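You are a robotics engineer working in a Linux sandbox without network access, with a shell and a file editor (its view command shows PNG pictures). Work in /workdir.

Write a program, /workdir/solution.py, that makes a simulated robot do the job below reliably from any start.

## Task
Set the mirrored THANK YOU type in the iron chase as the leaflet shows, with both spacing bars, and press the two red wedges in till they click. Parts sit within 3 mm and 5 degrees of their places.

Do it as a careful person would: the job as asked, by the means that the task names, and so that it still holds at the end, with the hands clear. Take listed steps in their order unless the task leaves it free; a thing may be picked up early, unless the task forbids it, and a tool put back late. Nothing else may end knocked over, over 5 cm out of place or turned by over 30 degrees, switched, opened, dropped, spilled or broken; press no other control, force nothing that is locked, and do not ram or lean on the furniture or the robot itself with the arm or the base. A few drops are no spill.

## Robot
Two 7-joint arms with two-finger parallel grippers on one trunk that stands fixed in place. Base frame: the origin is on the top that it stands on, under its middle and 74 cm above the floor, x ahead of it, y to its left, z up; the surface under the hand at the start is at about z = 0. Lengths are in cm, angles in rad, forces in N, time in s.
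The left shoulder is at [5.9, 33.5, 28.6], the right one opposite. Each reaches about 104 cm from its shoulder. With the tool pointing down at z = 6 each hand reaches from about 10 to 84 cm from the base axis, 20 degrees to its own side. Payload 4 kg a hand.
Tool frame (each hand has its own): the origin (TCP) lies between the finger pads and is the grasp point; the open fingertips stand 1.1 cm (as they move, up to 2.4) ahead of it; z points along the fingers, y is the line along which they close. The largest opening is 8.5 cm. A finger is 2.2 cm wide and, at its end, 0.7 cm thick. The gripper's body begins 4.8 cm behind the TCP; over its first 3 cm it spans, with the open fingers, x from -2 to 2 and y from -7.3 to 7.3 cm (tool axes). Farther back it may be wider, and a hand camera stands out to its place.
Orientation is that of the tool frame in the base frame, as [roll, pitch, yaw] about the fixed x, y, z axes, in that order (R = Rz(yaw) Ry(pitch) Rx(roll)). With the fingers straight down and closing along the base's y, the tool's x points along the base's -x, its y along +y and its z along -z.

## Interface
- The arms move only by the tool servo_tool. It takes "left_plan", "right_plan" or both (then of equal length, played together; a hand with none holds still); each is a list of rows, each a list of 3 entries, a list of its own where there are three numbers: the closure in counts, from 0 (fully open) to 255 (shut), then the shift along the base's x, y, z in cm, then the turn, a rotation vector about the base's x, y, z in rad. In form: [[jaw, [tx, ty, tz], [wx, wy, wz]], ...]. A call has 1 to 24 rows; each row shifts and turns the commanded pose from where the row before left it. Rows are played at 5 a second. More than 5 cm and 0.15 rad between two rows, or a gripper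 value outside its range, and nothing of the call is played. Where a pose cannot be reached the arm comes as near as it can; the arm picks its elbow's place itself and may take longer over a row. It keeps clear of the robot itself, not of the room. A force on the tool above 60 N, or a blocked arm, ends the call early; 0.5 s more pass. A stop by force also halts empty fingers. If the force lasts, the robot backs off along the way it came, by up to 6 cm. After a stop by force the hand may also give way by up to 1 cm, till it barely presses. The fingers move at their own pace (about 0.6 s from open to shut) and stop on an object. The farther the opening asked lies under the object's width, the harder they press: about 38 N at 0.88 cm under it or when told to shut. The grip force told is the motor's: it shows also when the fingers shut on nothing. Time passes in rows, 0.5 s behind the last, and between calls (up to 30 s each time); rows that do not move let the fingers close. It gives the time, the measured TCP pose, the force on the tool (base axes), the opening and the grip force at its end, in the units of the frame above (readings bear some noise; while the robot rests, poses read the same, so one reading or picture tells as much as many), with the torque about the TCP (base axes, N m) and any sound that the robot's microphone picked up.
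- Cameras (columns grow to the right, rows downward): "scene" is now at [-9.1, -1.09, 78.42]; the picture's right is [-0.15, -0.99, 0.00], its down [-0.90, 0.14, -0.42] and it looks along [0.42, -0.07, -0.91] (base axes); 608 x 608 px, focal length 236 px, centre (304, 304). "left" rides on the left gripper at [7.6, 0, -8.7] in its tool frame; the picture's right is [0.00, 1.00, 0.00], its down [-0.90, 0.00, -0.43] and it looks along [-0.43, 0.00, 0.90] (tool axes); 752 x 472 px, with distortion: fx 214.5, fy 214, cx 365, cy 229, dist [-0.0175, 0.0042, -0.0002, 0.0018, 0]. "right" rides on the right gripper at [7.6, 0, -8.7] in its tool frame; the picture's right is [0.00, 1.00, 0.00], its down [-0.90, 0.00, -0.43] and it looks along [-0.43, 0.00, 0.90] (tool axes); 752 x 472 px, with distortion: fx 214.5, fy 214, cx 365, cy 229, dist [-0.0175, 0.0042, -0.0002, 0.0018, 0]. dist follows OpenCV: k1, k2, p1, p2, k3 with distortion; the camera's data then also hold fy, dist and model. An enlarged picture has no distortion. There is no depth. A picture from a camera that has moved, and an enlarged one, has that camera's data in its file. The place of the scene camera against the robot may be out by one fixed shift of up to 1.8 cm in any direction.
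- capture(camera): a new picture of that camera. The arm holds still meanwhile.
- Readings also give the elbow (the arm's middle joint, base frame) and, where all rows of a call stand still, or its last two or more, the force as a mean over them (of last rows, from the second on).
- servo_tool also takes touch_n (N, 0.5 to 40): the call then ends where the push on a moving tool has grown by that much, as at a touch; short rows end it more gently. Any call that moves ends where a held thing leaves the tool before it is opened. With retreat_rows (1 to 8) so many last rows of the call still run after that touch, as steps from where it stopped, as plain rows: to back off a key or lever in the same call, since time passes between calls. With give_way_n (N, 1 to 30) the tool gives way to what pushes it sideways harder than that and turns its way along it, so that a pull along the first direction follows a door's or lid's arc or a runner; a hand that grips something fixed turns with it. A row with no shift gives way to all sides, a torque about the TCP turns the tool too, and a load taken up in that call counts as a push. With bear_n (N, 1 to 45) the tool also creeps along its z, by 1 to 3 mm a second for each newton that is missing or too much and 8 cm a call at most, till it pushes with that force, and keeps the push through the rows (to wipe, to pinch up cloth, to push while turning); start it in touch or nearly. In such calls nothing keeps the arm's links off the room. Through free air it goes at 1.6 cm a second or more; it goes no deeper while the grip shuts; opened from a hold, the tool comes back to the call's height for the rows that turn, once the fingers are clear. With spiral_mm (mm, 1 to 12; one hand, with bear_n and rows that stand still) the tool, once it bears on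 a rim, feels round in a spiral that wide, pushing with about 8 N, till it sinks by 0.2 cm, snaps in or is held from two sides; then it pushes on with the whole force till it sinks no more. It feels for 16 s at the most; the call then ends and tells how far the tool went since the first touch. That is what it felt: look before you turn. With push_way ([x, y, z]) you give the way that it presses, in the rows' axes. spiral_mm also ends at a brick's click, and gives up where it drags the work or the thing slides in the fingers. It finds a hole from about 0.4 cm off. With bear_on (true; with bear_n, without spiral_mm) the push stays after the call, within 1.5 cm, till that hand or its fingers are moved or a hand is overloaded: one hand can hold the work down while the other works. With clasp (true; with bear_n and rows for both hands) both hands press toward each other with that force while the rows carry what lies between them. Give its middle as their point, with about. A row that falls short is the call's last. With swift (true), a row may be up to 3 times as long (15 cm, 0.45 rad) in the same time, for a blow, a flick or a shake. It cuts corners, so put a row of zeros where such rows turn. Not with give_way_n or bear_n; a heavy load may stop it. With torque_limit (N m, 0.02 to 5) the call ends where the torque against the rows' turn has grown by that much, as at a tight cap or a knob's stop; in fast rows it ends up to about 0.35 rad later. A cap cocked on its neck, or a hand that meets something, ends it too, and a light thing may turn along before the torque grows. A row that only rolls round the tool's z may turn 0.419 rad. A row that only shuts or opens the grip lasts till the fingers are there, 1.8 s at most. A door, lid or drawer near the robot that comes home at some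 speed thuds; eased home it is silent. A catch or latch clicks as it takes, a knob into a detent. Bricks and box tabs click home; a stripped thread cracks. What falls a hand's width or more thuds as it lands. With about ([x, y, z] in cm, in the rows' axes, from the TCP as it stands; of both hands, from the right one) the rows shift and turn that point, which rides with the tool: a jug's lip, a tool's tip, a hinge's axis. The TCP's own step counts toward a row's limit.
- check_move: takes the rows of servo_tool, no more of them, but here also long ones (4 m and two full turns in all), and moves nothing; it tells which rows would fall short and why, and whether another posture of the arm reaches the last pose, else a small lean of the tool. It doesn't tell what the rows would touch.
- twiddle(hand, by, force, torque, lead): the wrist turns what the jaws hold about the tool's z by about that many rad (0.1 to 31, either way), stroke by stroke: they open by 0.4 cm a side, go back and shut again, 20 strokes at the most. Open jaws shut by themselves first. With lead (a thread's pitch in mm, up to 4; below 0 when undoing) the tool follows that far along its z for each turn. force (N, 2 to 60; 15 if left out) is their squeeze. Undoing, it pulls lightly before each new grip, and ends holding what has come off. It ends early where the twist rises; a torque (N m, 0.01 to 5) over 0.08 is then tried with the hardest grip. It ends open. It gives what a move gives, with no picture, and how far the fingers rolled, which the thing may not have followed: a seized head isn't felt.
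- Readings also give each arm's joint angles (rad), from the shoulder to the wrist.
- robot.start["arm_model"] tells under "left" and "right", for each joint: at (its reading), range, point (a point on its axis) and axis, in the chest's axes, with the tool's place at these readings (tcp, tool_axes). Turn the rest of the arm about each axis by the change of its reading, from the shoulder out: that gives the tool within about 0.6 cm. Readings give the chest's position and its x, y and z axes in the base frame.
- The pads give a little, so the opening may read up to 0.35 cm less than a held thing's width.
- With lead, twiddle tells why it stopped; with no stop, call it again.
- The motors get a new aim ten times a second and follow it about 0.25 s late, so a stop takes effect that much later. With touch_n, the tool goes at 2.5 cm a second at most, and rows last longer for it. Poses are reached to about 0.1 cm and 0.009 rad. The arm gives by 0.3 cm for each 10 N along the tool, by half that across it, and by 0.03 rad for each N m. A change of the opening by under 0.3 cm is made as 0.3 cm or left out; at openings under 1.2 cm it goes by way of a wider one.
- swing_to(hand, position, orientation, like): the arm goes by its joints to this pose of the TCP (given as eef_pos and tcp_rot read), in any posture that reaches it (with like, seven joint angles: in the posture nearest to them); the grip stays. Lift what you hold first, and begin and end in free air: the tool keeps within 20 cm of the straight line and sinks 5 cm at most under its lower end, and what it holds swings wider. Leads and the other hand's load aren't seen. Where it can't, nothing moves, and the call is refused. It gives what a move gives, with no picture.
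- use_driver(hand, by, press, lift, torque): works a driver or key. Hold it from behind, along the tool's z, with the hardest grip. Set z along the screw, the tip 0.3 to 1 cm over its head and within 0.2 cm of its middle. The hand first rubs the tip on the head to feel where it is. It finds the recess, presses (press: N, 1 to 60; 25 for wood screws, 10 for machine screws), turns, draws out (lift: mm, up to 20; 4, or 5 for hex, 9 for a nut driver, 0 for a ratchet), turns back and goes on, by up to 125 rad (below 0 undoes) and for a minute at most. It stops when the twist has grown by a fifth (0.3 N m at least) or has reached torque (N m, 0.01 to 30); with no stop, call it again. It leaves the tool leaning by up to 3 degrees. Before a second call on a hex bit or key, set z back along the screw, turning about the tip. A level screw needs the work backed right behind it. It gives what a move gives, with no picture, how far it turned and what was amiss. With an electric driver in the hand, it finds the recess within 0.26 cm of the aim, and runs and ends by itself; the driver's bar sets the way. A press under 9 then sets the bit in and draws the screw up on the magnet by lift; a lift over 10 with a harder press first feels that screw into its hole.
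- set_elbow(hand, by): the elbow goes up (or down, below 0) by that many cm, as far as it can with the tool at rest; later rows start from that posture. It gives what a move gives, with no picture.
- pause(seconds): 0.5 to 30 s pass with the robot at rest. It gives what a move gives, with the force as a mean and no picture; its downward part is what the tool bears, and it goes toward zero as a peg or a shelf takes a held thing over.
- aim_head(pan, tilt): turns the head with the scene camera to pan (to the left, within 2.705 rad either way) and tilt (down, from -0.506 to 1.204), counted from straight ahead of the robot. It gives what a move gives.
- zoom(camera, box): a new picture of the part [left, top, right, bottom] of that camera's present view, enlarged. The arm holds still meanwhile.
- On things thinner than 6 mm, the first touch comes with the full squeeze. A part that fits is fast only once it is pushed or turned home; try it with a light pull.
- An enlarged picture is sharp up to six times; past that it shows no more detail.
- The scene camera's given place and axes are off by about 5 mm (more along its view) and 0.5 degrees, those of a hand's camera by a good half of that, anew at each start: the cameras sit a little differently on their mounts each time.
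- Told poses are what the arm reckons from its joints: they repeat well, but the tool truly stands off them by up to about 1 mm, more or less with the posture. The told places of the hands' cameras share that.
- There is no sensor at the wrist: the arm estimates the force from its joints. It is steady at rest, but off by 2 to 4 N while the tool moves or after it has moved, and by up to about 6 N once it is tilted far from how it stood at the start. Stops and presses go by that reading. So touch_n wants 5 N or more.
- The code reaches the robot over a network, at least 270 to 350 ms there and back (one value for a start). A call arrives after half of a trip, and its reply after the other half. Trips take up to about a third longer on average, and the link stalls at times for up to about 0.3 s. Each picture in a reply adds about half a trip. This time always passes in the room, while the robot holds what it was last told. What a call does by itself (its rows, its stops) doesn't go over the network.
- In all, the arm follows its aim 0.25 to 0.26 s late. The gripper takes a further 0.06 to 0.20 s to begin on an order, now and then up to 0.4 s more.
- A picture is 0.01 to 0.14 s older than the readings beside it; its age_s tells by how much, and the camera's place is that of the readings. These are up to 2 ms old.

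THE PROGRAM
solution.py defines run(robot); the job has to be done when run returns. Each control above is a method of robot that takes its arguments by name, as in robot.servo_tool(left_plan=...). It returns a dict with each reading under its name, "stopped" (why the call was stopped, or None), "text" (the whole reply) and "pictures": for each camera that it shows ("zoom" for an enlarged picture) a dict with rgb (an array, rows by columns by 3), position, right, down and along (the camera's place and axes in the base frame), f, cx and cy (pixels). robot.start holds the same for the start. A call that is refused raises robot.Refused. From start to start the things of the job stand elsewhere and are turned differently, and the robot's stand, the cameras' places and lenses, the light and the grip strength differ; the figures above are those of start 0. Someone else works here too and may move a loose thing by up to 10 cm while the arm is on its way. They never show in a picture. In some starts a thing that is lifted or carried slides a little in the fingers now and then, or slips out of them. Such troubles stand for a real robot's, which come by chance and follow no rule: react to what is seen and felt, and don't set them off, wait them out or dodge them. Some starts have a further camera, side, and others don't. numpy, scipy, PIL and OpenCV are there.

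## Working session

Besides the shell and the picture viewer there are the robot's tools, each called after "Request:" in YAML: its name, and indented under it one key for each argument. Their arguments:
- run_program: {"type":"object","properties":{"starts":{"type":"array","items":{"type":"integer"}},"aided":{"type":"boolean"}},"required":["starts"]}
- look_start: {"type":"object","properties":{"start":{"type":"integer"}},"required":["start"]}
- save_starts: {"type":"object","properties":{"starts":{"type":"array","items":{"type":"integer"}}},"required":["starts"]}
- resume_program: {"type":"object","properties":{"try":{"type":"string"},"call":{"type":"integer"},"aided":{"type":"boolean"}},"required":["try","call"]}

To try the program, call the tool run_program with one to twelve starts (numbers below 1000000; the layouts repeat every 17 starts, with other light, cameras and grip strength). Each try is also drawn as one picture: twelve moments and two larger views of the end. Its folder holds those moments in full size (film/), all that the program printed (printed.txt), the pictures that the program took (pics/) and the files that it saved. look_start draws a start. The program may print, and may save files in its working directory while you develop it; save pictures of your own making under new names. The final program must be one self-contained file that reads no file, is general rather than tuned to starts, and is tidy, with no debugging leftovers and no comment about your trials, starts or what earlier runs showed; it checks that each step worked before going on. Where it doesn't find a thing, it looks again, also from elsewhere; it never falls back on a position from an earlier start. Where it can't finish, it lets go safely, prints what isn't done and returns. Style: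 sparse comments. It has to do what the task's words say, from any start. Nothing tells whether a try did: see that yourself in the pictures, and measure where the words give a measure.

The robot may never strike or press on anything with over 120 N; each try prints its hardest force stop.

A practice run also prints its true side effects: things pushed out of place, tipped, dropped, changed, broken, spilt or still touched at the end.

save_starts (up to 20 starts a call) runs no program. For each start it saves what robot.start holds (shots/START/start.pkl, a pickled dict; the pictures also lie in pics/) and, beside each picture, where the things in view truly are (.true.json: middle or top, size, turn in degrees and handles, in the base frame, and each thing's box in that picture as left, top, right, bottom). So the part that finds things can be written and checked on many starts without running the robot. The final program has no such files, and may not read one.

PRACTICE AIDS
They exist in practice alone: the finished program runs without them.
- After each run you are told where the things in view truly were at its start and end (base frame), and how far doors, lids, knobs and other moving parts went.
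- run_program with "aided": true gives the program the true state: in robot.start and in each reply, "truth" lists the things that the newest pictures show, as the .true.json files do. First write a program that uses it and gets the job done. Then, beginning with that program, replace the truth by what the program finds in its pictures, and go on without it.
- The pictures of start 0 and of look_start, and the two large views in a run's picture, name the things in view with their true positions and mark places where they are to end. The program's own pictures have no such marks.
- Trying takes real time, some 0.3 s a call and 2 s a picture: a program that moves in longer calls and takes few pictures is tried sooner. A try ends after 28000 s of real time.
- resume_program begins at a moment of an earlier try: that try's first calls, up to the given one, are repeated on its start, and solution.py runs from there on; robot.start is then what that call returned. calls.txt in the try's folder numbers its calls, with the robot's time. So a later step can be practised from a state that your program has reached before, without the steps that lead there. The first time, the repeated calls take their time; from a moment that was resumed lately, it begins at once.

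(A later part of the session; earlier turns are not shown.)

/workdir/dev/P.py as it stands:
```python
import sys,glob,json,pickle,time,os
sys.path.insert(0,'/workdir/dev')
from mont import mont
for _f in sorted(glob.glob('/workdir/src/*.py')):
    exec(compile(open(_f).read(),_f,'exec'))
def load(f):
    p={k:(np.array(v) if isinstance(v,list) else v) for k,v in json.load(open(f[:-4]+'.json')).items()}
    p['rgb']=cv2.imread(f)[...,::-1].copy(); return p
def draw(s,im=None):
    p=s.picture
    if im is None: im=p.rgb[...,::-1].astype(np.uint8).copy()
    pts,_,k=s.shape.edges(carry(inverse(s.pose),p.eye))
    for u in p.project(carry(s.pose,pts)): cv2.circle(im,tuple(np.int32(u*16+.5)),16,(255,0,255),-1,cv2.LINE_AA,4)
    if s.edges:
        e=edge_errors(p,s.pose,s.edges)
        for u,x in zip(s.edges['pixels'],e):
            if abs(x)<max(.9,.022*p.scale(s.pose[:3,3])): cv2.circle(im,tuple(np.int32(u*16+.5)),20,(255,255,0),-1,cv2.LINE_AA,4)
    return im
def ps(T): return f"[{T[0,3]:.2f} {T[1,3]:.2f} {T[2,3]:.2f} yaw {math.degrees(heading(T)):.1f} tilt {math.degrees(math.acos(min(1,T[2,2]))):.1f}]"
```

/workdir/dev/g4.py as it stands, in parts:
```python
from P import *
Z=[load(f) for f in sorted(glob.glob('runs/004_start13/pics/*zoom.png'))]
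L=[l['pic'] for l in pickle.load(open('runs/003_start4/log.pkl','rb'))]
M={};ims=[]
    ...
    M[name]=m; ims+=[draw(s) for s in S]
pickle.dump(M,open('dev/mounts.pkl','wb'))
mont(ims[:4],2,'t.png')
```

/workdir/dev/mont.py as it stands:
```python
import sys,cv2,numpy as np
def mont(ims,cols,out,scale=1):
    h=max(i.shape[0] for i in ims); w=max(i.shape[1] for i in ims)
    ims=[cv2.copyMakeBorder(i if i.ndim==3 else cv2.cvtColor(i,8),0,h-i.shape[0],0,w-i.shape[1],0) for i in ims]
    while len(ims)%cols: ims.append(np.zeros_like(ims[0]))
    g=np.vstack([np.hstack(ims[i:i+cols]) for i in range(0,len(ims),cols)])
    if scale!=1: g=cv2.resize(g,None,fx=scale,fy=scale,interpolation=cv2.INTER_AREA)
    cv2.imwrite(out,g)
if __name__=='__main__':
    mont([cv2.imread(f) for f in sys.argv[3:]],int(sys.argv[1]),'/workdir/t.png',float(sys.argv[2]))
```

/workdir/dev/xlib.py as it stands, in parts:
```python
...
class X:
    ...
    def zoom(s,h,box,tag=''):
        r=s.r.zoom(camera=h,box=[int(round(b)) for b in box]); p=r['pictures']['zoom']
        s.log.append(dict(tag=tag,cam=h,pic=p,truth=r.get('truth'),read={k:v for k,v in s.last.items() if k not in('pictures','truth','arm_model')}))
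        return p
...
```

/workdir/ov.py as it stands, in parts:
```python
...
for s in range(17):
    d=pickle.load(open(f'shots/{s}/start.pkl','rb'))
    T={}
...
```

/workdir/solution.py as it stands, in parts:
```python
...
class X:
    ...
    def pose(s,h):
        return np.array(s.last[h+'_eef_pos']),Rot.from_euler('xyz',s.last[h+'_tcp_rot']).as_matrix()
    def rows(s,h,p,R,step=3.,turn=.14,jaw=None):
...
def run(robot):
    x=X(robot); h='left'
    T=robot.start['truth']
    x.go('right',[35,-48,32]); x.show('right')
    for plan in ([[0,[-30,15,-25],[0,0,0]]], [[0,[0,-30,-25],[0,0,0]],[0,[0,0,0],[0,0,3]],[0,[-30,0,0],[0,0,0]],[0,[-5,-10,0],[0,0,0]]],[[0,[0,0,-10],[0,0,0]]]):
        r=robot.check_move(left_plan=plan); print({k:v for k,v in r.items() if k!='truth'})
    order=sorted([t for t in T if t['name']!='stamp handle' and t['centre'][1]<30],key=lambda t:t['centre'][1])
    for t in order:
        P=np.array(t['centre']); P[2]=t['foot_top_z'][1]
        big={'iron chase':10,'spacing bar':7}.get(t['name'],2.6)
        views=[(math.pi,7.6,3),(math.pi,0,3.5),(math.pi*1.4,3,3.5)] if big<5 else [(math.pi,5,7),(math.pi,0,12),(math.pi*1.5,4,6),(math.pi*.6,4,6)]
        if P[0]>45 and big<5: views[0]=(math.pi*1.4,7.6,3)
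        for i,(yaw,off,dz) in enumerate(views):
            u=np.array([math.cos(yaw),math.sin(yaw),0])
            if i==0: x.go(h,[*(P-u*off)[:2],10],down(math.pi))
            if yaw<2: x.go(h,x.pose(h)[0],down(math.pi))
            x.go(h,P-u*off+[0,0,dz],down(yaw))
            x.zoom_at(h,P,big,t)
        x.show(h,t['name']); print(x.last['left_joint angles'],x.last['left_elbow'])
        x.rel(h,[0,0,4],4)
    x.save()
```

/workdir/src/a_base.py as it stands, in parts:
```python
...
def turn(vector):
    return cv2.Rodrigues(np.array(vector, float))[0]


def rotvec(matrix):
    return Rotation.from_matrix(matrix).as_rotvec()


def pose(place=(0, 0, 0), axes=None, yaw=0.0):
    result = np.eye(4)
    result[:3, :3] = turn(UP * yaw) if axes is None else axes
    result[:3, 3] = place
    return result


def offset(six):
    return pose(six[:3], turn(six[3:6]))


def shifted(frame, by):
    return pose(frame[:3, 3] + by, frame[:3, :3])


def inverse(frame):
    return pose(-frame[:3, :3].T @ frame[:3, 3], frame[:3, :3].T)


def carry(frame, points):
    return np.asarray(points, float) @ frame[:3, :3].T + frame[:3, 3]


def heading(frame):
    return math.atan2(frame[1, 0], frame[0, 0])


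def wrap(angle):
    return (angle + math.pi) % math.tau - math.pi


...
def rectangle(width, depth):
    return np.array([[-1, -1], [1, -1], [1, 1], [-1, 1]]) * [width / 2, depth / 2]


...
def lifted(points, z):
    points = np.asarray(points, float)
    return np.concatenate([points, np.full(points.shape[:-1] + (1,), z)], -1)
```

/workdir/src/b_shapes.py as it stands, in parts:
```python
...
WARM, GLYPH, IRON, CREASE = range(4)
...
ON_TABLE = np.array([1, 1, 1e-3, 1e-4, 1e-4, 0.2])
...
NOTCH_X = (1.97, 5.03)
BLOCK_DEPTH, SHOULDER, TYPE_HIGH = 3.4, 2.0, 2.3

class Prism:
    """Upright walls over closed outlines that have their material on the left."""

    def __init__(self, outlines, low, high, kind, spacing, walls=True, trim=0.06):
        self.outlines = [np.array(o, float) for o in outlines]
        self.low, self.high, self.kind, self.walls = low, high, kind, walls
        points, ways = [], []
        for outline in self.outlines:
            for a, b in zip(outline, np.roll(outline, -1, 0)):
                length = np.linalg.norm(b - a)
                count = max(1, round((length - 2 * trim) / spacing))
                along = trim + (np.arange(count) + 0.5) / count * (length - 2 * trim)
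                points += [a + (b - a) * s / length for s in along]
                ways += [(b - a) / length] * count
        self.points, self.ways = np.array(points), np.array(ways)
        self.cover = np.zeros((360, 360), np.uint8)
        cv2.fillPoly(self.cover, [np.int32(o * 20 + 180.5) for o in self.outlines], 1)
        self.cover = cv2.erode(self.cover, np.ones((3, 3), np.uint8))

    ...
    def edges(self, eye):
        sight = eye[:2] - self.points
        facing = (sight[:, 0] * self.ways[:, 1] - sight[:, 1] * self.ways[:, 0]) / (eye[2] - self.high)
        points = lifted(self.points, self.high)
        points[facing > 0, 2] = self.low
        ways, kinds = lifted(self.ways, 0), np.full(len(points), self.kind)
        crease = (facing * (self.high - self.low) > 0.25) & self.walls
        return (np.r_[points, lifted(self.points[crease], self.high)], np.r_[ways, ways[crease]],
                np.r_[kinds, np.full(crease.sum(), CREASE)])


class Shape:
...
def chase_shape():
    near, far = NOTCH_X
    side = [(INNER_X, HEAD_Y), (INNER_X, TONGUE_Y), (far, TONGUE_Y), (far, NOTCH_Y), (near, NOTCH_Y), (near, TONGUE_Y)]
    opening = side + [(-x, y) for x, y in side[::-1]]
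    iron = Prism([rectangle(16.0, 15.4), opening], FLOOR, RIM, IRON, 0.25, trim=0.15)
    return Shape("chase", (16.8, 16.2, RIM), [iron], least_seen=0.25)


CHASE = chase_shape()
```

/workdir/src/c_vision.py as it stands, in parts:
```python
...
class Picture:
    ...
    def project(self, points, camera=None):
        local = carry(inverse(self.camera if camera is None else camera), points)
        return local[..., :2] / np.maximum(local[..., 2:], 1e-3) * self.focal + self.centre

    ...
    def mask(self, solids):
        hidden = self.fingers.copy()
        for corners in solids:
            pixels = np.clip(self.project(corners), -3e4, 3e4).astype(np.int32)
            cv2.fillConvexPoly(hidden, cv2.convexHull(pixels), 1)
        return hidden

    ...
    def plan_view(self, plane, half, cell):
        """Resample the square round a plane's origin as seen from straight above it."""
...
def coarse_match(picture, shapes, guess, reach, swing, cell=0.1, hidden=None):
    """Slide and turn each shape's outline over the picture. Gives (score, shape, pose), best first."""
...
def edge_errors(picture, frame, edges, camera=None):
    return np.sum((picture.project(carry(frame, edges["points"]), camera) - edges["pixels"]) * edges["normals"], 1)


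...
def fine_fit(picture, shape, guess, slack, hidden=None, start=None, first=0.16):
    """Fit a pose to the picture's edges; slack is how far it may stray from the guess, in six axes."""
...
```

```bash
cd /workdir; cat > dev/g5.py <<'E'
from P import *
Z=[load(f) for f in sorted(glob.glob('runs/004_start13/pics/*zoom.png'))]
L=[l['pic'] for l in pickle.load(open('runs/003_start4/log.pkl','rb'))]
M=pickle.load(open('dev/mounts.pkl','rb'))
B={'U':(Z[0:3],41.7,-21.9,9,2.4),'A':(Z[9:12],41.7,-11.8,24,2.8),'Y':(Z[12:15],29,-11.6,47,2.8),'T':(Z[15:18],47.3,-11.4,-156,2.4),'heart':(Z[18:21],20,-11.3,-144,2.6),'star':(Z[25:28],20.2,8.6,161,2.5),'H':(Z[28:31],49.7,10.1,133,2.6),'N':(Z[31:34],22.5,16.9,-22,2.7),'K':(Z[38:41],38.1,21,-15,2.5),'O':([L[17],L[18]],44,9.7,33,2.6)}
ims=[];out={}
for n,(pics,x,y,yaw,w) in B.items():
    m=M['4' if n=='O' else '13']; P=[Picture(d,m) for d in pics]
    g=pose((x,y,0),yaw=math.radians(yaw)); v=np.array([0,0,0,w,3.4,2.0])
    for it in range(3):
        sh=Shape(n,(v[3],v[4],v[5]),[Prism([rectangle(v[3],v[4])],0,v[5],WARM,.08)])
        S=[fine_fit(p,sh,g@pose((v[0],v[1],0),yaw=v[2]),ON_TABLE,first=.12) for p in P]
        v0=v.copy()
        def res(v):
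            o=[]
            for s in S:
                e=dict(s.edges); e['points']=e['points']*(v[3:]/v0[3:]); o.append(edge_errors(s.picture,g@pose((v[0],v[1],0),yaw=v[2]),e))
            return np.concatenate(o)
        r=least_squares(res,v,loss='cauchy'); v=r.x
    print(n,v.round(3),np.median(abs(r.fun)).round(2),[round(s.support,2) for s in S])
    T=S[0].pose; out[n]=(P,[s.pose for s in S],v)
    im,_=P[0].plan_view(T@pose((0,0,2.3)),180,.01); im=im[::-1,:,::-1].astype(np.uint8).copy(); ims.append(im)
pickle.dump({n:([ (p.rgb.astype(np.uint8),p.camera,p.focal,p.centre) for p in a],b,c) for n,(a,b,c) in out.items()},open('dev/blocks.pkl','wb'))
mont(ims,5,'t.png')
E
python3 dev/g5.py
```

```text
U [ 0.164 -0.079  0.004  2.448  3.432  2.026] 0.48 [1.0, 0.99, 0.95]
A [ 1.280e-01 -9.300e-02 -3.000e-03  2.829e+00  3.430e+00  2.020e+00] 0.37 [0.79, 0.99, 1.0]
Y [ 0.052 -0.076  0.01   2.737  3.402  2.081] 0.89 [0.8, 0.92, 0.94]
T [-8.800e-02  5.900e-02  2.000e-03  2.495e+00  3.411e+00  2.054e+00] 1.0 [0.48, 0.65, 0.66]
heart [-0.062  0.123  0.     2.61   3.409  2.074] 0.45 [1.0, 1.0, 1.0]
star [-1.350e-01  3.200e-02 -2.000e-03  2.507e+00  3.402e+00  2.074e+00] 0.5 [1.0, 0.79, 0.99]
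H [-0.029 -0.044 -0.004  2.622  3.425  2.023] 0.34 [0.94, 1.0, 1.0]
N [9.700e-02 6.300e-02 2.000e-03 2.690e+00 3.410e+00 2.045e+00] 0.44 [1.0, 0.97, 1.0]
K [ 0.073 -0.047  0.011  2.48   3.413  2.054] 0.37 [1.0, 1.0, 1.0]
O [-8.200e-02  1.700e-02 -3.000e-03  2.649e+00  3.428e+00  2.020e+00] 0.27 [0.99, 0.96]
```

View /workdir/t.png

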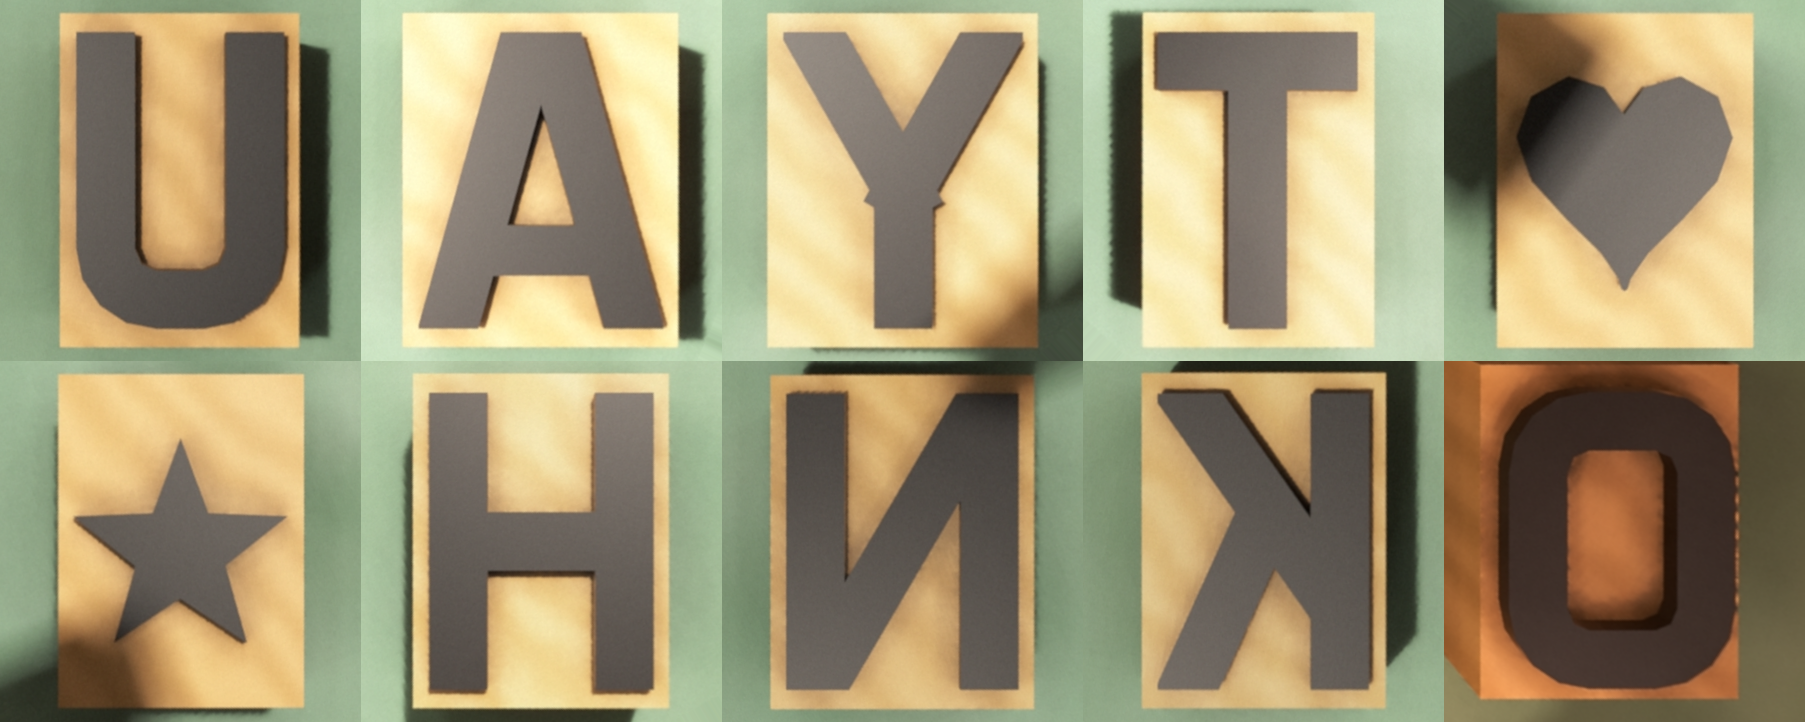

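```bash
cd /workdir; python3 - <<'E'
s=open('src/b_shapes.py').read()
s=s.replace("CHASE = chase_shape()\n",'''def mirrored(half):
    return half + [(-x, y) for x, y in half[::-1] if x]


def spun(half):
    return half + [(-x, -y) for x, y in half]


def bowl(x, y, radius):
    return [(x - radius * (1 - math.sin(a)), y + radius * (1 - math.cos(a))) for a in np.linspace(0, math.pi / 2, 5)]


def ring(x, y, radius):
    lower = bowl(x, -y, radius)
    return mirrored(lower + [(u, -v) for u, v in lower[::-1]])


def block_shape(name, width, *outlines, symmetry=1):
    glyph = [np.array(o) * [1, 1] for o in outlines]
    body = Prism([rectangle(width, BLOCK_DEPTH)], 0, SHOULDER, WARM, 0.16)
    face = Prism(glyph, SHOULDER, TYPE_HIGH, GLYPH, 0.14, walls=False)
    return Shape(name, (width, BLOCK_DEPTH, TYPE_HIGH), [body, face], symmetry)


CHASE = chase_shape()
BLOCKS = {shape.name: shape for shape in (
    block_shape("T", 2.36, mirrored([(0.3, -1.5), (0.3, 0.9), (1.03, 0.9), (1.03, 1.5)])),
    block_shape("H", 2.59, mirrored([(0.53, -0.3), (0.53, -1.5), (1.13, -1.5), (1.13, 1.5), (0.53, 1.5), (0.53, 0.3)]),
                symmetry=2),
    block_shape("A", 2.8, mirrored([(0.48, -0.96), (0.63, -1.5), (1.24, -1.5), (0.41, 1.5)]),
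                [(0, 0.73), (0.33, -0.45), (-0.33, -0.45)]),
    block_shape("N", 2.67, spun([(0.57, 0.38), (0.57, -1.5), (1.17, -1.5), (1.17, 1.5), (0.55, 1.5)]), symmetry=2),
    block_shape("K", 2.46, [(1.07, -1.5), (1.07, 1.5), (0.47, 1.5), (0.47, 0.27), (-0.44, 1.5), (-1.1, 1.5),
                            (-0.3, 0.28), (-1.1, -1.5), (-0.47, -1.5), (0.11, -0.3), (0.47, -0.79), (0.47, -1.5)]),
    block_shape("star", 2.5, [(r * math.sin(a), r * math.cos(a) - 0.1) for r, a in
                              zip(itertools.cycle((1.13, 0.48)), -np.arange(10) * math.pi / 5)]),
    block_shape("Y", 2.75, mirrored([(0.3, -1.5), (0.3, -0.2), (1.26, 1.5), (0.6, 1.5), (0, 0.5)])),
    block_shape("O", 2.62, ring(1.15, 1.5, 0.84), ring(0.55, 0.9, 0.24)[::-1], symmetry=2),
    block_shape("U", 2.42, mirrored(bowl(1.05, -1.5, 0.84) + [(1.05, 1.5), (0.45, 1.5)] + bowl(0.45, -0.9, 0.24)[::-1])),
    block_shape("heart", 2.61, mirrored([(0, -1.12), (0.2, -0.81), (0.94, 0), (1.08, 0.42), (0.94, 0.85),
                                         (0.57, 1.05), (0.22, 0.95), (0, 0.69)])),
)}
BAR = Shape("bar", (12.9, 1.6, 1.3), [Prism([rectangle(12.9, 1.6)], 0, 1.3, WARM, 0.2)], 2)
WEDGE = Shape("wedge", (3.0, 2.4, 2.2), [Prism([rectangle(3.0, 2.4)], 0.8, 2.2, WARM, 0.12)], 2)
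''').replace("3.4, 2.0, 2.3","3.4, 2.07, 2.3").replace("    glyph = [np.array(o) * [1, 1] for o in outlines]\n","").replace("Prism(glyph,","Prism(outlines,")
open('src/b_shapes.py','w').write(s)
E
cat > dev/g6.py <<'E'
from P import *
exec(open('dev/g5.py').read().split('ims=[]')[0])
ims=[]
for n,(pics,x,y,yaw,w) in B.items():
    m=M['4' if n=='O' else '13']; P=[Picture(d,m) for d in pics]; sh=BLOCKS[n]
    g=pose((x,y,0),yaw=math.radians(yaw)); S=[]
    for p in P:
        t=time.time(); c=coarse_match(p,list(BLOCKS.values()),g,.8,4); t=time.time()-t
        s=fine_fit(p,c[0][1],c[0][2],ON_TABLE); s2=fine_fit(p,c[1][1],c[1][2],ON_TABLE)
        print('  ',[(a[1].name,round(a[0],2)) for a in c[:3]],round(s.support,2),round(s2.support,2),ps(s.pose),round(t,2))
        S.append(fine_fit(p,sh,s.pose,[1,1,.02,1e-4,1e-4,.2]))
    def res(v):
        o=[]
        for i,s in enumerate(S):
            e=dict(s.edges); q=e['points'].copy(); gl=e['kinds']==GLYPH
            q[gl,:2]*=v[0:2]; q[~gl,:2]*=v[2:4]; q[abs(q[:,2]-SHOULDER)<1e-6,2]=v[4]; q[abs(q[:,2]-2.3)<1e-6,2]=v[5]
            e['points']=q; o.append(edge_errors(s.picture,s.pose@offset([v[6+4*i],v[7+4*i],v[8+4*i],0,0,v[9+4*i]]),e))
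        o.append(v[8::4]/.02); o.append([(v[3]-1)*3000])
        return np.concatenate(o)
    r=least_squares(res,np.r_[1,1,1,1,SHOULDER,2.3,np.zeros(4*len(S))],loss='cauchy'); v=r.x
    print(n,'glyph',v[:2].round(3),'w',(v[2]*sh.size[0]).round(3),'z',v[4:6].round(3),v[8::4].round(2),np.median(abs(r.fun)).round(2))
    ims.append(draw(S[-1 if n!='O' else 0])[:,130:620])
mont(ims,4,'t.png')
E
python3 dev/g6.py
```

```text
   [('U', 0.74), ('O', 0.63), ('heart', 0.59)] 0.73 0.53 [41.84 -21.99 0.00 yaw 9.3 tilt 0.0] 0.17
   [('U', 0.65), ('O', 0.58), ('H', 0.51)] 0.97 0.6 [41.86 -21.95 0.00 yaw 9.3 tilt 0.0] 0.17
   [('U', 0.74), ('O', 0.62), ('heart', 0.59)] 0.95 0.5 [41.87 -21.97 0.00 yaw 9.2 tilt 0.0] 0.17
U glyph [0.999 0.997] w 2.453 z [2.013 2.248] [-0.01  0.02  0.  ] 0.27
   [('A', 0.63), ('heart', 0.46), ('Y', 0.43)] 0.69 0.51 [41.82 -11.88 0.00 yaw 23.8 tilt 0.0] 0.17
   [('A', 0.71), ('Y', 0.57), ('heart', 0.55)] 0.95 0.5 [41.83 -11.83 0.00 yaw 23.8 tilt 0.0] 0.17
   [('A', 0.73), ('Y', 0.59), ('heart', 0.55)] 0.97 0.53 [41.85 -11.85 0.00 yaw 23.8 tilt 0.0] 0.17
A glyph [1.004 0.996] w 2.832 z [2.002 2.239] [-0.01  0.02  0.  ] 0.21
   [('Y', 0.68), ('heart', 0.5), ('T', 0.46)] 0.71 0.49 [29.09 -11.63 0.00 yaw 47.6 tilt 0.0] 0.17
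   [('Y', 0.71), ('heart', 0.6), ('A', 0.55)] 0.96 0.53 [29.09 -11.62 -0.00 yaw 47.6 tilt 0.0] 0.17
   [('Y', 0.71), ('heart', 0.55), ('T', 0.51)] 0.93 0.53 [29.08 -11.57 -0.00 yaw 47.6 tilt 0.0] 0.17
Y glyph [0.987 0.992] w 2.777 z [2.004 2.248] [-0.01  0.04  0.  ] 0.18
   [('T', 0.64), ('U', 0.45), ('heart', 0.44)] 0.83 0.51 [47.47 -11.41 0.00 yaw -155.9 tilt 0.0] 0.17
   [('T', 0.7), ('heart', 0.54), ('star', 0.53)] 0.94 0.3 [47.43 -11.40 -0.00 yaw -156.1 tilt 0.0] 0.17
   [('T', 0.71), ('heart', 0.51), ('star', 0.47)] 0.94 0.49 [47.47 -11.38 -0.00 yaw -156.0 tilt 0.0] 0.17
T glyph [0.978 0.998] w 2.378 z [2.009 2.253] [-0.02  0.01  0.  ] 0.15
   [('heart', 0.76), ('star', 0.5), ('Y', 0.47)] 0.92 0.43 [20.10 -11.38 0.00 yaw -144.0 tilt 0.0] 0.16
   [('heart', 0.77), ('star', 0.57), ('Y', 0.5)] 0.97 0.44 [20.13 -11.36 -0.00 yaw -144.1 tilt 0.0] 0.17
   [('heart', 0.78), ('star', 0.59), ('A', 0.49)] 0.94 0.5 [20.13 -11.36 -0.00 yaw -144.1 tilt 0.0] 0.17
heart glyph [0.994 0.982] w 2.606 z [1.99  2.232] [0.1  0.15 0.13] 0.14
   [('star', 0.73), ('heart', 0.62), ('Y', 0.48)] 1.0 0.49 [20.30 8.50 0.00 yaw 160.9 tilt 0.0] 0.16
   [('star', 0.76), ('heart', 0.66), ('Y', 0.5)] 0.95 0.47 [20.33 8.53 -0.00 yaw 160.9 tilt 0.0] 0.17
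   [('star', 0.76), ('heart', 0.69), ('Y', 0.52)] 0.89 0.59 [20.32 8.53 -0.00 yaw 160.9 tilt 0.0] 0.17
star glyph [0.992 0.995] w 2.52 z [2.006 2.262] [-0.01  0.03  0.  ] 0.13
   [('H', 0.69), ('O', 0.53), ('heart', 0.53)] 0.82 0.55 [49.76 10.10 0.00 yaw 132.8 tilt 0.0] 0.17
   [('H', 0.7), ('K', 0.59), ('U', 0.56)] 0.99 0.46 [49.73 10.11 -0.00 yaw 132.7 tilt 0.0] 0.17
   [('H', 0.74), ('heart', 0.59), ('O', 0.58)] 0.99 0.7 [49.75 10.09 -0.00 yaw 132.9 tilt 0.0] 0.17
H glyph [1.004 0.997] w 2.628 z [2.004 2.236] [-0.03  0.01  0.  ] 0.3
   [('N', 0.72), ('H', 0.66), ('heart', 0.58)] 0.87 0.32 [22.61 16.89 0.00 yaw -21.9 tilt 0.0] 0.17
   [('N', 0.63), ('H', 0.52), ('Y', 0.5)] 0.94 0.46 [22.61 16.92 -0.00 yaw -21.8 tilt 0.0] 0.17
   [('N', 0.71), ('H', 0.67), ('heart', 0.61)] 0.93 0.6 [22.61 16.92 -0.00 yaw -21.6 tilt 0.0] 0.17
N glyph [0.999 0.996] w 2.702 z [2.011 2.252] [-0.01  0.02  0.  ] 0.25
   [('K', 0.67), ('heart', 0.56), ('star', 0.55)] 0.66 0.52 [38.17 20.93 0.00 yaw -14.3 tilt 0.0] 0.17
   [('K', 0.65), ('heart', 0.57), ('star', 0.57)] 0.98 0.65 [38.16 20.94 0.00 yaw -14.2 tilt 0.0] 0.17
   [('K', 0.71), ('heart', 0.59), ('star', 0.58)] 0.9 0.51 [38.15 20.95 -0.00 yaw -14.3 tilt 0.0] 0.17
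K glyph [0.995 0.992] w 2.473 z [2.079 2.279] [ 0.   -0.   -0.02] 0.27
   [('O', 0.71), ('U', 0.61), ('heart', 0.56)] 0.95 0.53 [43.90 9.67 -0.00 yaw 32.9 tilt 0.0] 0.17
   [('O', 0.67), ('U', 0.58), ('heart', 0.55)] 0.93 0.51 [43.88 9.67 -0.00 yaw 32.8 tilt 0.0] 0.17
O glyph [0.992 0.999] w 2.649 z [2.021 2.255] [ 0.02 -0.  ] 0.17
```

```bash
cd /workdir; python3 - <<'E'
s=open('src/b_shapes.py').read()
s=s.replace("3.4, 2.07, 2.3","3.4, 2.0, 2.25")
for a,b in (('"H", 2.59','"H", 2.61'),('"A", 2.8,','"A", 2.81,'),('"N", 2.67','"N", 2.69'),('"Y", 2.75','"Y", 2.76'),('"O", 2.62','"O", 2.63'),('"U", 2.42','"U", 2.44'),('"heart", 2.61','"heart", 2.6'),("(1.03, 0.9), (1.03, 1.5)","(1.01, 0.9), (1.01, 1.5)"),("(1.26, 1.5), (0.6, 1.5)","(1.25, 1.5), (0.59, 1.5)")):
    assert a in s; s=s.replace(a,b)
open('src/b_shapes.py','w').write(s)
E
cat > dev/g7.py <<'E'
from P import *
exec(open('dev/g5.py').read().split('ims=[]')[0])
ims=[]
for sh,pics,m,g in ((WEDGE,Z[6:9],M['13'],pose((35.6,-16.4,0),yaw=math.radians(-133))),(WEDGE,[L[16]],M['4'],pose((31.5,-19.2,0),yaw=math.radians(-172))),(BAR,Z[35:38],M['13'],pose((45.7,20.5,0),yaw=math.radians(-96)))):
    S=[]
    for d in pics:
        p=Picture(d,m); c=coarse_match(p,[sh],g,.8,4); s=fine_fit(p,sh,c[0][2],ON_TABLE); S.append(s); print(sh.name,round(c[0][0],2),ps(s.pose),round(s.support,2))
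        im=draw(s)
        if sh is WEDGE:
          for z,ins in ((0,.4),(0,0)):
            for u in p.project(carry(s.pose,lifted(rectangle(3-2*ins,2.4-2*ins),z))): cv2.circle(im,tuple(np.int32(u+.5)),3,(0,255,255) if ins else (0,255,0),-1)
        ims.append(im[:,100:650])
    def res(v):
        o=[]
        for i,s in enumerate(S):
            e=dict(s.edges); q=e['points'].copy(); q[:,:2]*=v[:2]; top=q[:,2]>1; q[top,2]=v[2]; q[~top,2]=v[3]
            e['points']=q; o.append(edge_errors(s.picture,s.pose@offset([v[4+4*i],v[5+4*i],v[6+4*i],0,0,v[7+4*i]]),e))
        o.append(v[6::4]/.02); o.append([(v[2]-sh.height)*300])
        return np.concatenate(o)
    r=least_squares(res,np.r_[1,1,sh.height,sh.prisms[0].low,np.zeros(4*len(S))],loss='cauchy'); v=r.x
    print((v[:2]*sh.size[:2]).round(3),v[2:4].round(3),np.median(abs(r.fun)).round(2))
mont([ims[i] for i in (1,2,3,4,5,6)],3,'t.png')
E
python3 dev/g7.py
```

```text
wedge 0.85 [35.69 -16.46 0.00 yaw -132.4 tilt 0.0] 1.0
wedge 0.84 [35.70 -16.43 -0.00 yaw -132.6 tilt 0.0] 0.9
wedge 0.86 [35.71 -16.44 -0.00 yaw -132.4 tilt 0.0] 0.92
[3.012 2.408] [2.2  0.89] 0.19
wedge 0.85 [31.42 -19.23 0.00 yaw -172.3 tilt 0.0] 0.8
[3.012 2.412] [2.2   0.895] 0.05
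bar 0.82 [45.79 20.58 0.00 yaw -96.1 tilt 0.0] 0.99
bar 0.82 [45.81 20.55 0.00 yaw -96.1 tilt 0.0] 0.97
bar 0.83 [45.79 20.61 0.00 yaw -95.9 tilt 0.0] 0.89
[12.937  1.605] [1.3  0.02] 0.08
```

View /workdir/t.png

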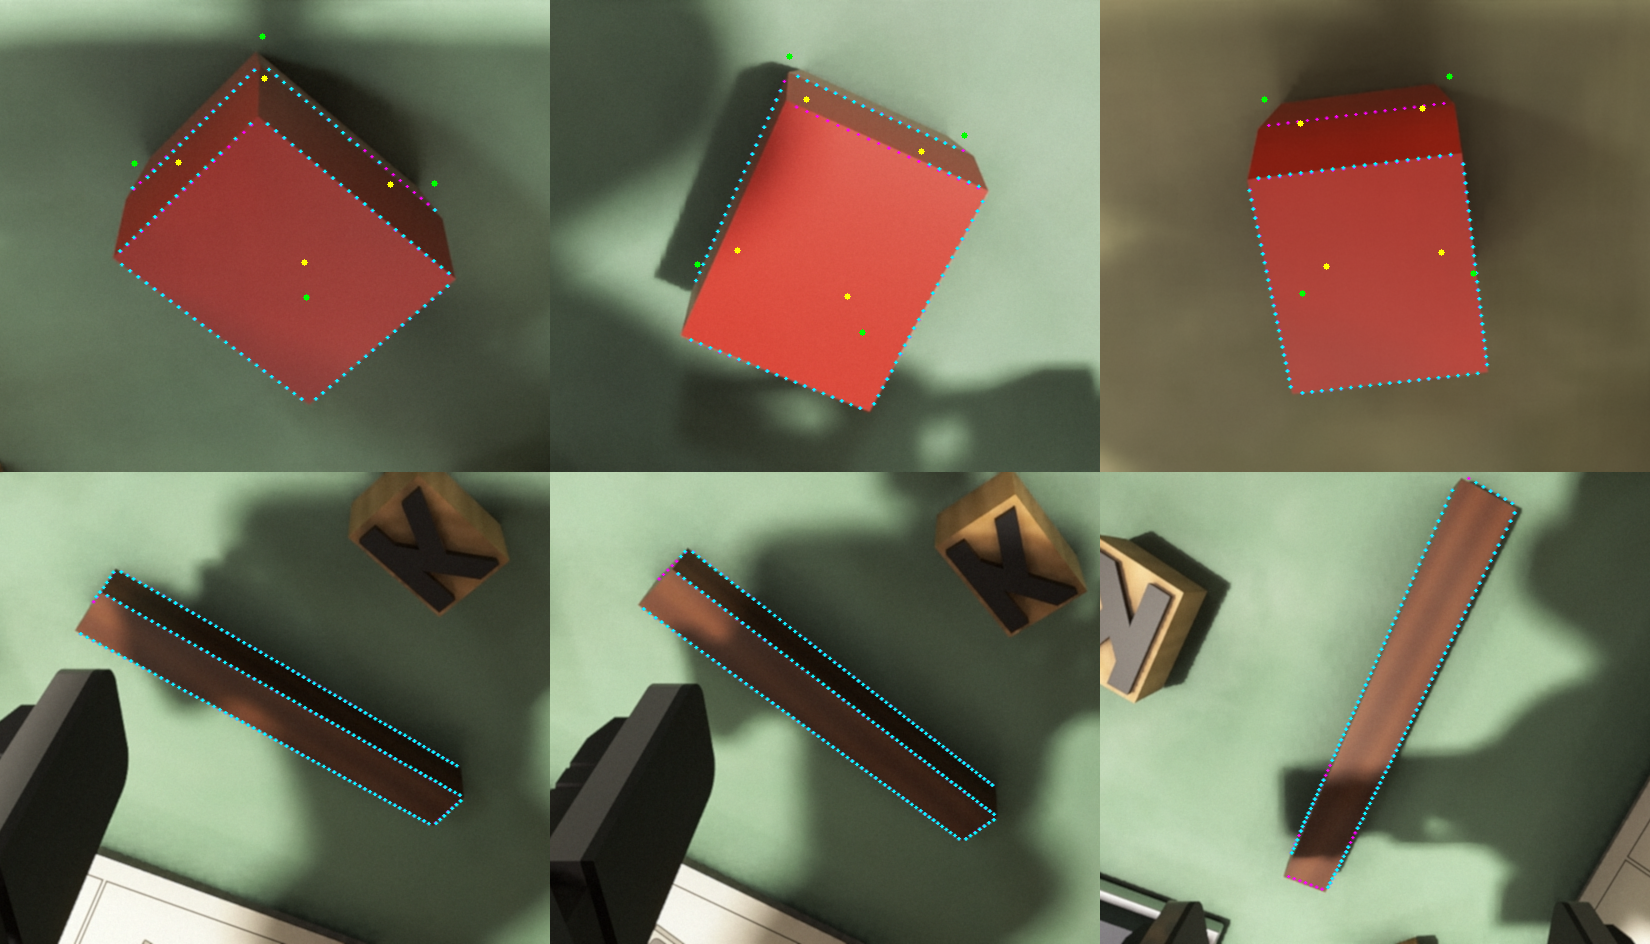

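```bash
cd /workdir; python3 - <<'E'
import pickle,numpy as np
for s in range(37):
    d=pickle.load(open(f'shots/{s}/start.pkl','rb'))
    for h in ('left','right'):
        q=np.array(d[h+'_joint angles'])
        if q[1]<0.15 or abs(q[2])>1.3 or abs(q[0])>1.5: print(s,h,q.round(2),d[h+'_eef_pos'],d[h+'_elbow'])
s=open('src/b_shapes.py').read()
s=s.replace("walls=True, trim=0.06):","walls=True, trim=0.06, taper=0.0):").replace("self.low, self.high, self.kind, self.walls = low, high, kind, walls","self.low, self.high, self.kind, self.walls, self.taper = low, high, kind, walls, taper")
s=s.replace("        ways, kinds = lifted","        if self.taper:\n            foot = facing > self.taper / self.low\n            points[foot] = lifted(self.points[foot] - self.taper * self.ways[foot, ::-1] * [1, -1], 0)\n        ways, kinds = lifted")
s=s.replace("0.8, 2.2, WARM, 0.12)","0.9, 2.2, WARM, 0.12, taper=0.2)").replace("(12.9, 1.6, 1.3), [Prism([rectangle(12.9, 1.6)]","(12.93, 1.6, 1.3), [Prism([rectangle(12.93, 1.6)]")
open('src/b_shapes.py','w').write(s)
E
cat > src/e_arm.py <<'E'

# ---------------------------------------------------------------- the arms

POINT_DOWN = np.diag([1.0, -1.0, -1.0])
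CAMERA_ON_TOOL = pose((7.6, 0, -8.7), np.array([[0, 1, 0], [-0.903, 0, -0.43], [-0.43, 0, 0.903]]).T)
OPEN = 8.52
NEAREST, FARTHEST = 25.6, 71.8
STILL = [0.0, 0.0, 0.0]


class Trouble(Exception):
    """A step did not work out."""


def tip_reach(opening):
    return 2.4 - 1.3 * ((opening + 0.7) / (OPEN + 0.7)) ** 2


def finger_solids(opening):
    """Corner points of the fingers and the gripper's body, in the tool frame."""
    half, tip = opening / 2, tip_reach(opening)
    solids = [box((-3.8, 3.8), (-3.8, 3.8), (-6.0, -9.0))]
    for side in (-1, 1):
        solids.append(box((-1.2, 1.2), (side * (half - 0.04), side * (half + 0.9)), (tip + 0.1, tip - 3.8)))
        solids.append(box((-0.9, 0.9), (side * half, side * (half + 1.6)), (tip - 1.5, tip - 3.8)))
        solids.append(np.r_[box((-2, 2), (side * half, side * (half + 3.2)), (tip - 3.6,)),
                            box((-2, 2), (0, side * 7.3), (-7.5,))])
    return solids


class Arm:
    def __init__(self, link, side):
        self.link, self.side = link, side
        model = link.robot.start["arm_model"][side]
        points = np.array(model["point"] + [model["tcp"]]) + link.reading["chest position"]
        self.shoulder = np.array([*points[0, :2], points[1, 2]])
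        self.upper, self.fore, self.hand = (np.linalg.norm(points[i + 2] - points[i]) for i in (1, 3, 5))
        self.mirror = -np.sign(model["axis"][0][2])
        self.opening = OPEN
        self.mount = np.zeros(6)
        self.calibrated = False

    @property
    def pose(self):
        reading = self.link.reading
        return pose(reading[self.side + "_eef_pos"],
                    Rotation.from_euler("xyz", reading[self.side + "_tcp_rot"]).as_matrix())

    @property
    def width(self):
        return self.link.reading[self.side + "_grip_width"]

    @property
    def force(self):
        return np.array(self.link.reading[self.side + "_force"])

    @property
    def angles(self):
        return np.array(self.link.reading[self.side + "_joint angles"])

    def wrist(self, tool):
        return tool[:3, 3] - self.hand * tool[:3, 2] - self.shoulder

    def bearing(self, point):
        return math.atan2(point[1] - self.shoulder[1], point[0] - self.shoulder[0])

    def upright_posture(self, tool):
        """Joint angles that reach a pose with the elbow straight up."""
        wrist = self.wrist(tool)
        span = np.clip(np.linalg.norm(wrist), 15, self.upper + self.fore - 0.01)
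        azimuth = math.atan2(wrist[1], wrist[0])
        bend = math.acos((span ** 2 - self.upper ** 2 - self.fore ** 2) / (2 * self.upper * self.fore))
        lean = (math.atan2(math.hypot(*wrist[:2]), wrist[2])
                - math.atan2(self.fore * math.sin(bend), self.upper + self.fore * math.cos(bend)))
        rest = (turn(UP * azimuth) @ turn([0, lean + bend, 0])).T @ tool[:3, :3]
        roll = math.atan2(rest[1, 2], rest[0, 2])
        flex = math.acos(np.clip(rest[2, 2], -1, 1))
        spin = math.atan2(-rest[2, 1], rest[2, 0])
        m = self.mirror
        return np.array([-m * azimuth, lean, 0, bend, m * roll, flex, m * spin])

    def can_reach(self, tool):
        angles = self.upright_posture(tool)
        return (NEAREST <= np.linalg.norm(self.wrist(tool)) <= FARTHEST and abs(angles[6]) < 2.65
                and abs(angles[4]) < 1.25 and angles[5] < 1.9)

    def coordinates(self, tool):
        wrist = self.wrist(tool)
        azimuth = math.atan2(wrist[1], wrist[0])
        axis = np.cross(-UP, tool[:3, 2])
        tilt = axis * math.acos(np.clip(-tool[2, 2], -1, 1)) / (np.linalg.norm(axis) + 1e-12)
        spin = wrap(heading(turn(-tilt) @ tool[:3, :3]) - azimuth)
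        if tool is not None and abs(spin) > 2.2 and np.allclose(tool, self.pose, atol=0.02):
            spin = -self.mirror * math.copysign(1, self.angles[6]) * abs(spin) if spin * self.mirror * self.angles[6] < 0 \
                else spin - math.copysign(math.tau, spin)
        return np.array([*wrist[:2], tool[2, 3], *tilt[:2], spin])

    def path(self, start, goal, step=4.0):
        """Poses along a straight way that bends round the shoulder and keeps the last joint off its stops."""
        first, last = self.coordinates(start), self.coordinates(goal)
        nearest = min(NEAREST + 0.5, *(np.linalg.norm(self.wrist(t)) for t in (start, goal)))

        def at(share):
            x, y, z, *tilt, spin = first + share * (last - first)
            axes = turn([*tilt, 0]) @ turn(UP * (math.atan2(y, x) + spin)) @ POINT_DOWN
            rise = z - self.hand * axes[2, 2] - self.shoulder[2]
            swell = max(1.0, math.sqrt(max(nearest ** 2 - rise ** 2, 0)) / math.hypot(x, y))
            return pose(self.shoulder + [x * swell, y * swell, rise] + self.hand * axes[:, 2], axes)

        fine = [at(s) for s in np.linspace(0, 1, 25)]
        cost = np.cumsum([0] + [max(np.linalg.norm(b[:3, 3] - a[:3, 3]) / step,
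                                    np.linalg.norm(rotvec(b[:3, :3] @ a[:3, :3].T)) / 0.13) + 1e-9
                                for a, b in zip(fine, fine[1:])])
        count = math.ceil(cost[-1])
        weights = np.r_[0.4, np.ones(count), 0.4] if count > 1 else np.ones(1)
        marks = np.cumsum(weights) / weights.sum() * cost[-1]
        return [at(s) for s in np.interp(marks, cost, np.linspace(0, 1, 25))]

    def rows(self, poses):
        jaw = int(round(np.interp(self.opening, (0, 3.52, 5.24, OPEN), (255, 150, 100, 0))))
        poses = [self.pose] + list(poses)
        return [[jaw, (b[:3, 3] - a[:3, 3]).tolist(), rotvec(b[:3, :3] @ a[:3, :3].T).tolist()]
                for a, b in zip(poses, poses[1:])]

    def play(self, poses, **options):
        """Run through the poses. Gives why the arm stopped early, or None."""
        rows = self.rows(poses)
        for part in np.array_split(np.arange(len(rows)), math.ceil(len(rows) / 24)):
            stopped = self.link.call("servo_tool", **{self.side + "_plan": [rows[i] for i in part]}, **options)
            if stopped:
                return stopped
        return None

    def route(self, goals, step=4.0):
        poses = [self.pose]
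        for goal in goals:
            poses += self.path(poses[-1], goal, step)
        return poses[1:]

    def move(self, *goals, step=4.0, **options):
        return self.play(self.route(goals, step), **options)

    def settle(self, goal, within=0.02, tries=4):
        for _ in range(tries):
            error = inverse(self.pose) @ goal
            if np.linalg.norm(error[:3, 3]) < within and np.linalg.norm(rotvec(error[:3, :3])) < within / 6:
                break
            self.play([goal])

    def grip(self, opening):
        self.opening = min(max(opening, 0), OPEN)
        self.play([self.pose])

    def clear_of_robot(self, goals):
        poses = self.route(goals)
        picks = np.unique(np.linspace(0, len(poses) - 1, 24).round().astype(int))
        try:
            reply = self.link.robot.check_move(**{self.side + "_plan": self.rows([poses[i] for i in picks])})
        except self.link.robot.Refused:
            return False
        return "fall short" not in reply["text"]

    def snap(self, region):
        picture = Picture(self.link.zoom(self.side, region), self.mount)
        picture.fingers = picture.mask([carry(self.pose, s) for s in finger_solids(self.width)])
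        picture.fingers = cv2.dilate(picture.fingers, np.ones((5, 5), np.uint8))
        return picture

    def look_at(self, points):
        """An enlarged picture that holds the given points."""
        lens = self.link.robot.start["pictures"][self.side]
        local = carry(inverse(self.pose @ CAMERA_ON_TOOL @ offset(self.mount)), points)
        pixels = local[:, :2] / np.maximum(local[:, 2:], 1) * lens["f"] + [lens["cx"], lens["cy"]]
        return self.snap(frame_box(pixels, lens["rgb"].shape[1::-1]))


def frame_box(pixels, size):
    size = np.array(size)
    low, high = np.clip(pixels.min(0), 0, size), np.clip(pixels.max(0), 0, size)
    half = size / 2 * np.clip(np.max((high - low) / size), 1 / 6, 1)
    middle = np.clip((low + high) / 2, half, size - half)
    return [int(round(v)) for v in (*(middle - half), *(middle + half))]


class Link:
    def __init__(self, robot):
        self.robot, self.reading = robot, dict(robot.start)

    def call(self, control, **arguments):
        self.reading.update(getattr(self.robot, control)(**arguments))
        return self.reading["stopped"]

    def zoom(self, camera, region):
        return self.robot.zoom(camera=camera, box=list(region))["pictures"]["zoom"]

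E
python3 - <<'E'
s=open('/workdir/src/e_arm.py').read()
a=s.index("        if tool is not None and abs(spin)"); b=s.index("        return np.array([*wrist[:2], tool[2, 3]")
s=s[:a]+"""        if abs(spin) > 2.2 and spin * self.mirror * self.angles[6] > 0 and np.allclose(tool, self.pose, atol=0.02):
            spin -= math.copysign(math.tau, spin)
"""+s[b:]
open('/workdir/src/e_arm.py','w').write(s)
E
cat > dev/e3.py <<'E'
def tool(p,psi,pitch=0): return pose(p,turn(UP*psi)@POINT_DOWN@turn([0,pitch,0]))
def run(robot):
    k=Link(robot); L,R=Arm(k,'left'),Arm(k,'right')
    def show(a,t=''): print(t,'t',k.reading['time'],a.pose[:3,3],a.angles.round(2),a.upright_posture(a.pose).round(2),a.force,a.width,k.reading['stopped'])
    print(L.shoulder,L.upper,L.fore,L.hand,L.mirror,R.mirror)
    show(L);show(R)
    g=tool((36,-33,42),0); R.move(g); show(R)
    try:
        k.call('swing_to',hand='right',position=g[:3,3].tolist(),orientation=Rotation.from_matrix(g[:3,:3]).as_euler('xyz').tolist(),like=R.upright_posture(g).tolist()); show(R,'swing')
    except robot.Refused as e: print('refused',e)
    R.move(tool((28,-61,35),-.9)); show(R)
    L.move(tool((35,8,30),-.7)); show(L)
    k.call('set_elbow',hand='left',by=10); show(L,'elbow')
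    L.move(tool((25,5,22),0,.5)); show(L); L.snap([0,0,752,472])
    L.move(tool((35,-2,12),0)); show(L)
    for psi in (0,-1.57):
      print('psi',psi)
      for x in (6,9,12,15,18):
        print(x,[ '.' if L.clear_of_robot([tool((30,y,10),psi-.3),tool((x,y,10),psi),tool((x,y,3.5),psi)]) else 'X' for y in (6,3,0,-3,-6,-12,-18,-24)])
    L.move(tool((33,-1,12),0))
    for w in (8.52,6,4.2,3.3,1.5,0):
        L.grip(w); L.move(tool((33,-1,3.2),0)); f0=L.force
        st=L.move(tool((33,-1,.5),0),step=.1,touch_n=5); a=L.pose[2,3]; f=L.force
        k.call('pause',seconds=.5)
        print('tip',w,L.width,a,f0,f,L.pose[2,3],L.force,st)
    L.move(tool((33,-1,8),0))
    rng=np.random.default_rng(0)
    for i in range(8):
        g=tool(np.array([33,-1,7])+rng.normal(0,1.5,3),rng.normal(0,.3)); L.move(g,step=1); e=[]
        for j in range(4):
            d=inverse(g)@L.pose; e.append((10*(L.pose[:3,3]-g[:3,3])).round(1).tolist()+[round(1000*np.linalg.norm(rotvec(d[:3,:3])))]); L.play([g])
        g=shifted(g,[0,0,-2]); L.move(g,step=.5); d=inverse(g)@L.pose
        print(e,'down',(10*(L.pose[:3,3]-g[:3,3])).round(1),(1000*rotvec(d[:3,:3])).round())
E
cat src/*.py dev/e3.py > solution.py
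```

```text
0 right [-0.74  0.59 -1.44  1.51  0.59  1.55  2.45] [46.14, -28.77, 32.49] [22.29, -49.2, 63.9]
1 right [-0.67  0.7  -1.43  1.61  0.69  1.45  2.33] [47.11, -27.15, 27.13] [26.0, -50.3, 61.31]
4 right [-0.64  0.53 -1.31  1.42  0.52  1.57  2.51] [47.09, -27.14, 34.45] [22.09, -46.29, 65.1]
5 right [-2.25 -0.74 -1.29  1.75 -0.7   1.63 -2.12] [40.42, -36.29, 29.58] [23.42, -10.03, 59.2]
7 left [-0.92  0.09  0.38  1.65 -0.03  1.41 -1.84] [16.77, 66.27, 34.37] [7.89, 36.5, 70.49]
12 right [-0.89  0.65 -1.6   1.61  0.65  1.55  2.41] [44.0, -31.89, 31.21] [20.89, -53.2, 62.39]
16 right [-0.62  0.65 -1.38  1.53  0.64  1.48  2.37] [47.73, -26.02, 29.18] [25.71, -48.31, 62.51]
19 left [-1.46  0.09  0.12  1.7  -0.01  1.35 -1.56] [6.2, 67.7, 32.58] [5.91, 36.99, 70.52]
20 left [-1.49  0.09  0.08  1.66 -0.01  1.4  -1.56] [6.18, 67.65, 34.05] [5.69, 36.69, 70.5]
22 right [ 1.02  0.52  1.52  1.82 -0.53  1.33 -2.5 ] [43.13, -32.99, 26.08] [18.29, -15.31, 64.72]
27 right [ 1.99 -0.56  1.19  1.77  0.51  1.59  2.3 ] [36.08, -28.46, 34.66] [15.59, -52.41, 64.7]
28 left [-1.47  0.08  0.11  1.65 -0.01  1.41 -1.56] [6.18, 67.65, 34.45] [5.8, 36.6, 70.51]
29 right [-0.77  0.61 -1.47  1.53  0.6   1.54  2.44] [45.79, -29.33, 32.18] [22.1, -50.11, 63.5]
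34 right [-0.78  0.61 -1.48  1.54  0.61  1.55  2.44] [45.57, -29.6, 32.13] [21.89, -50.4, 63.51]
```

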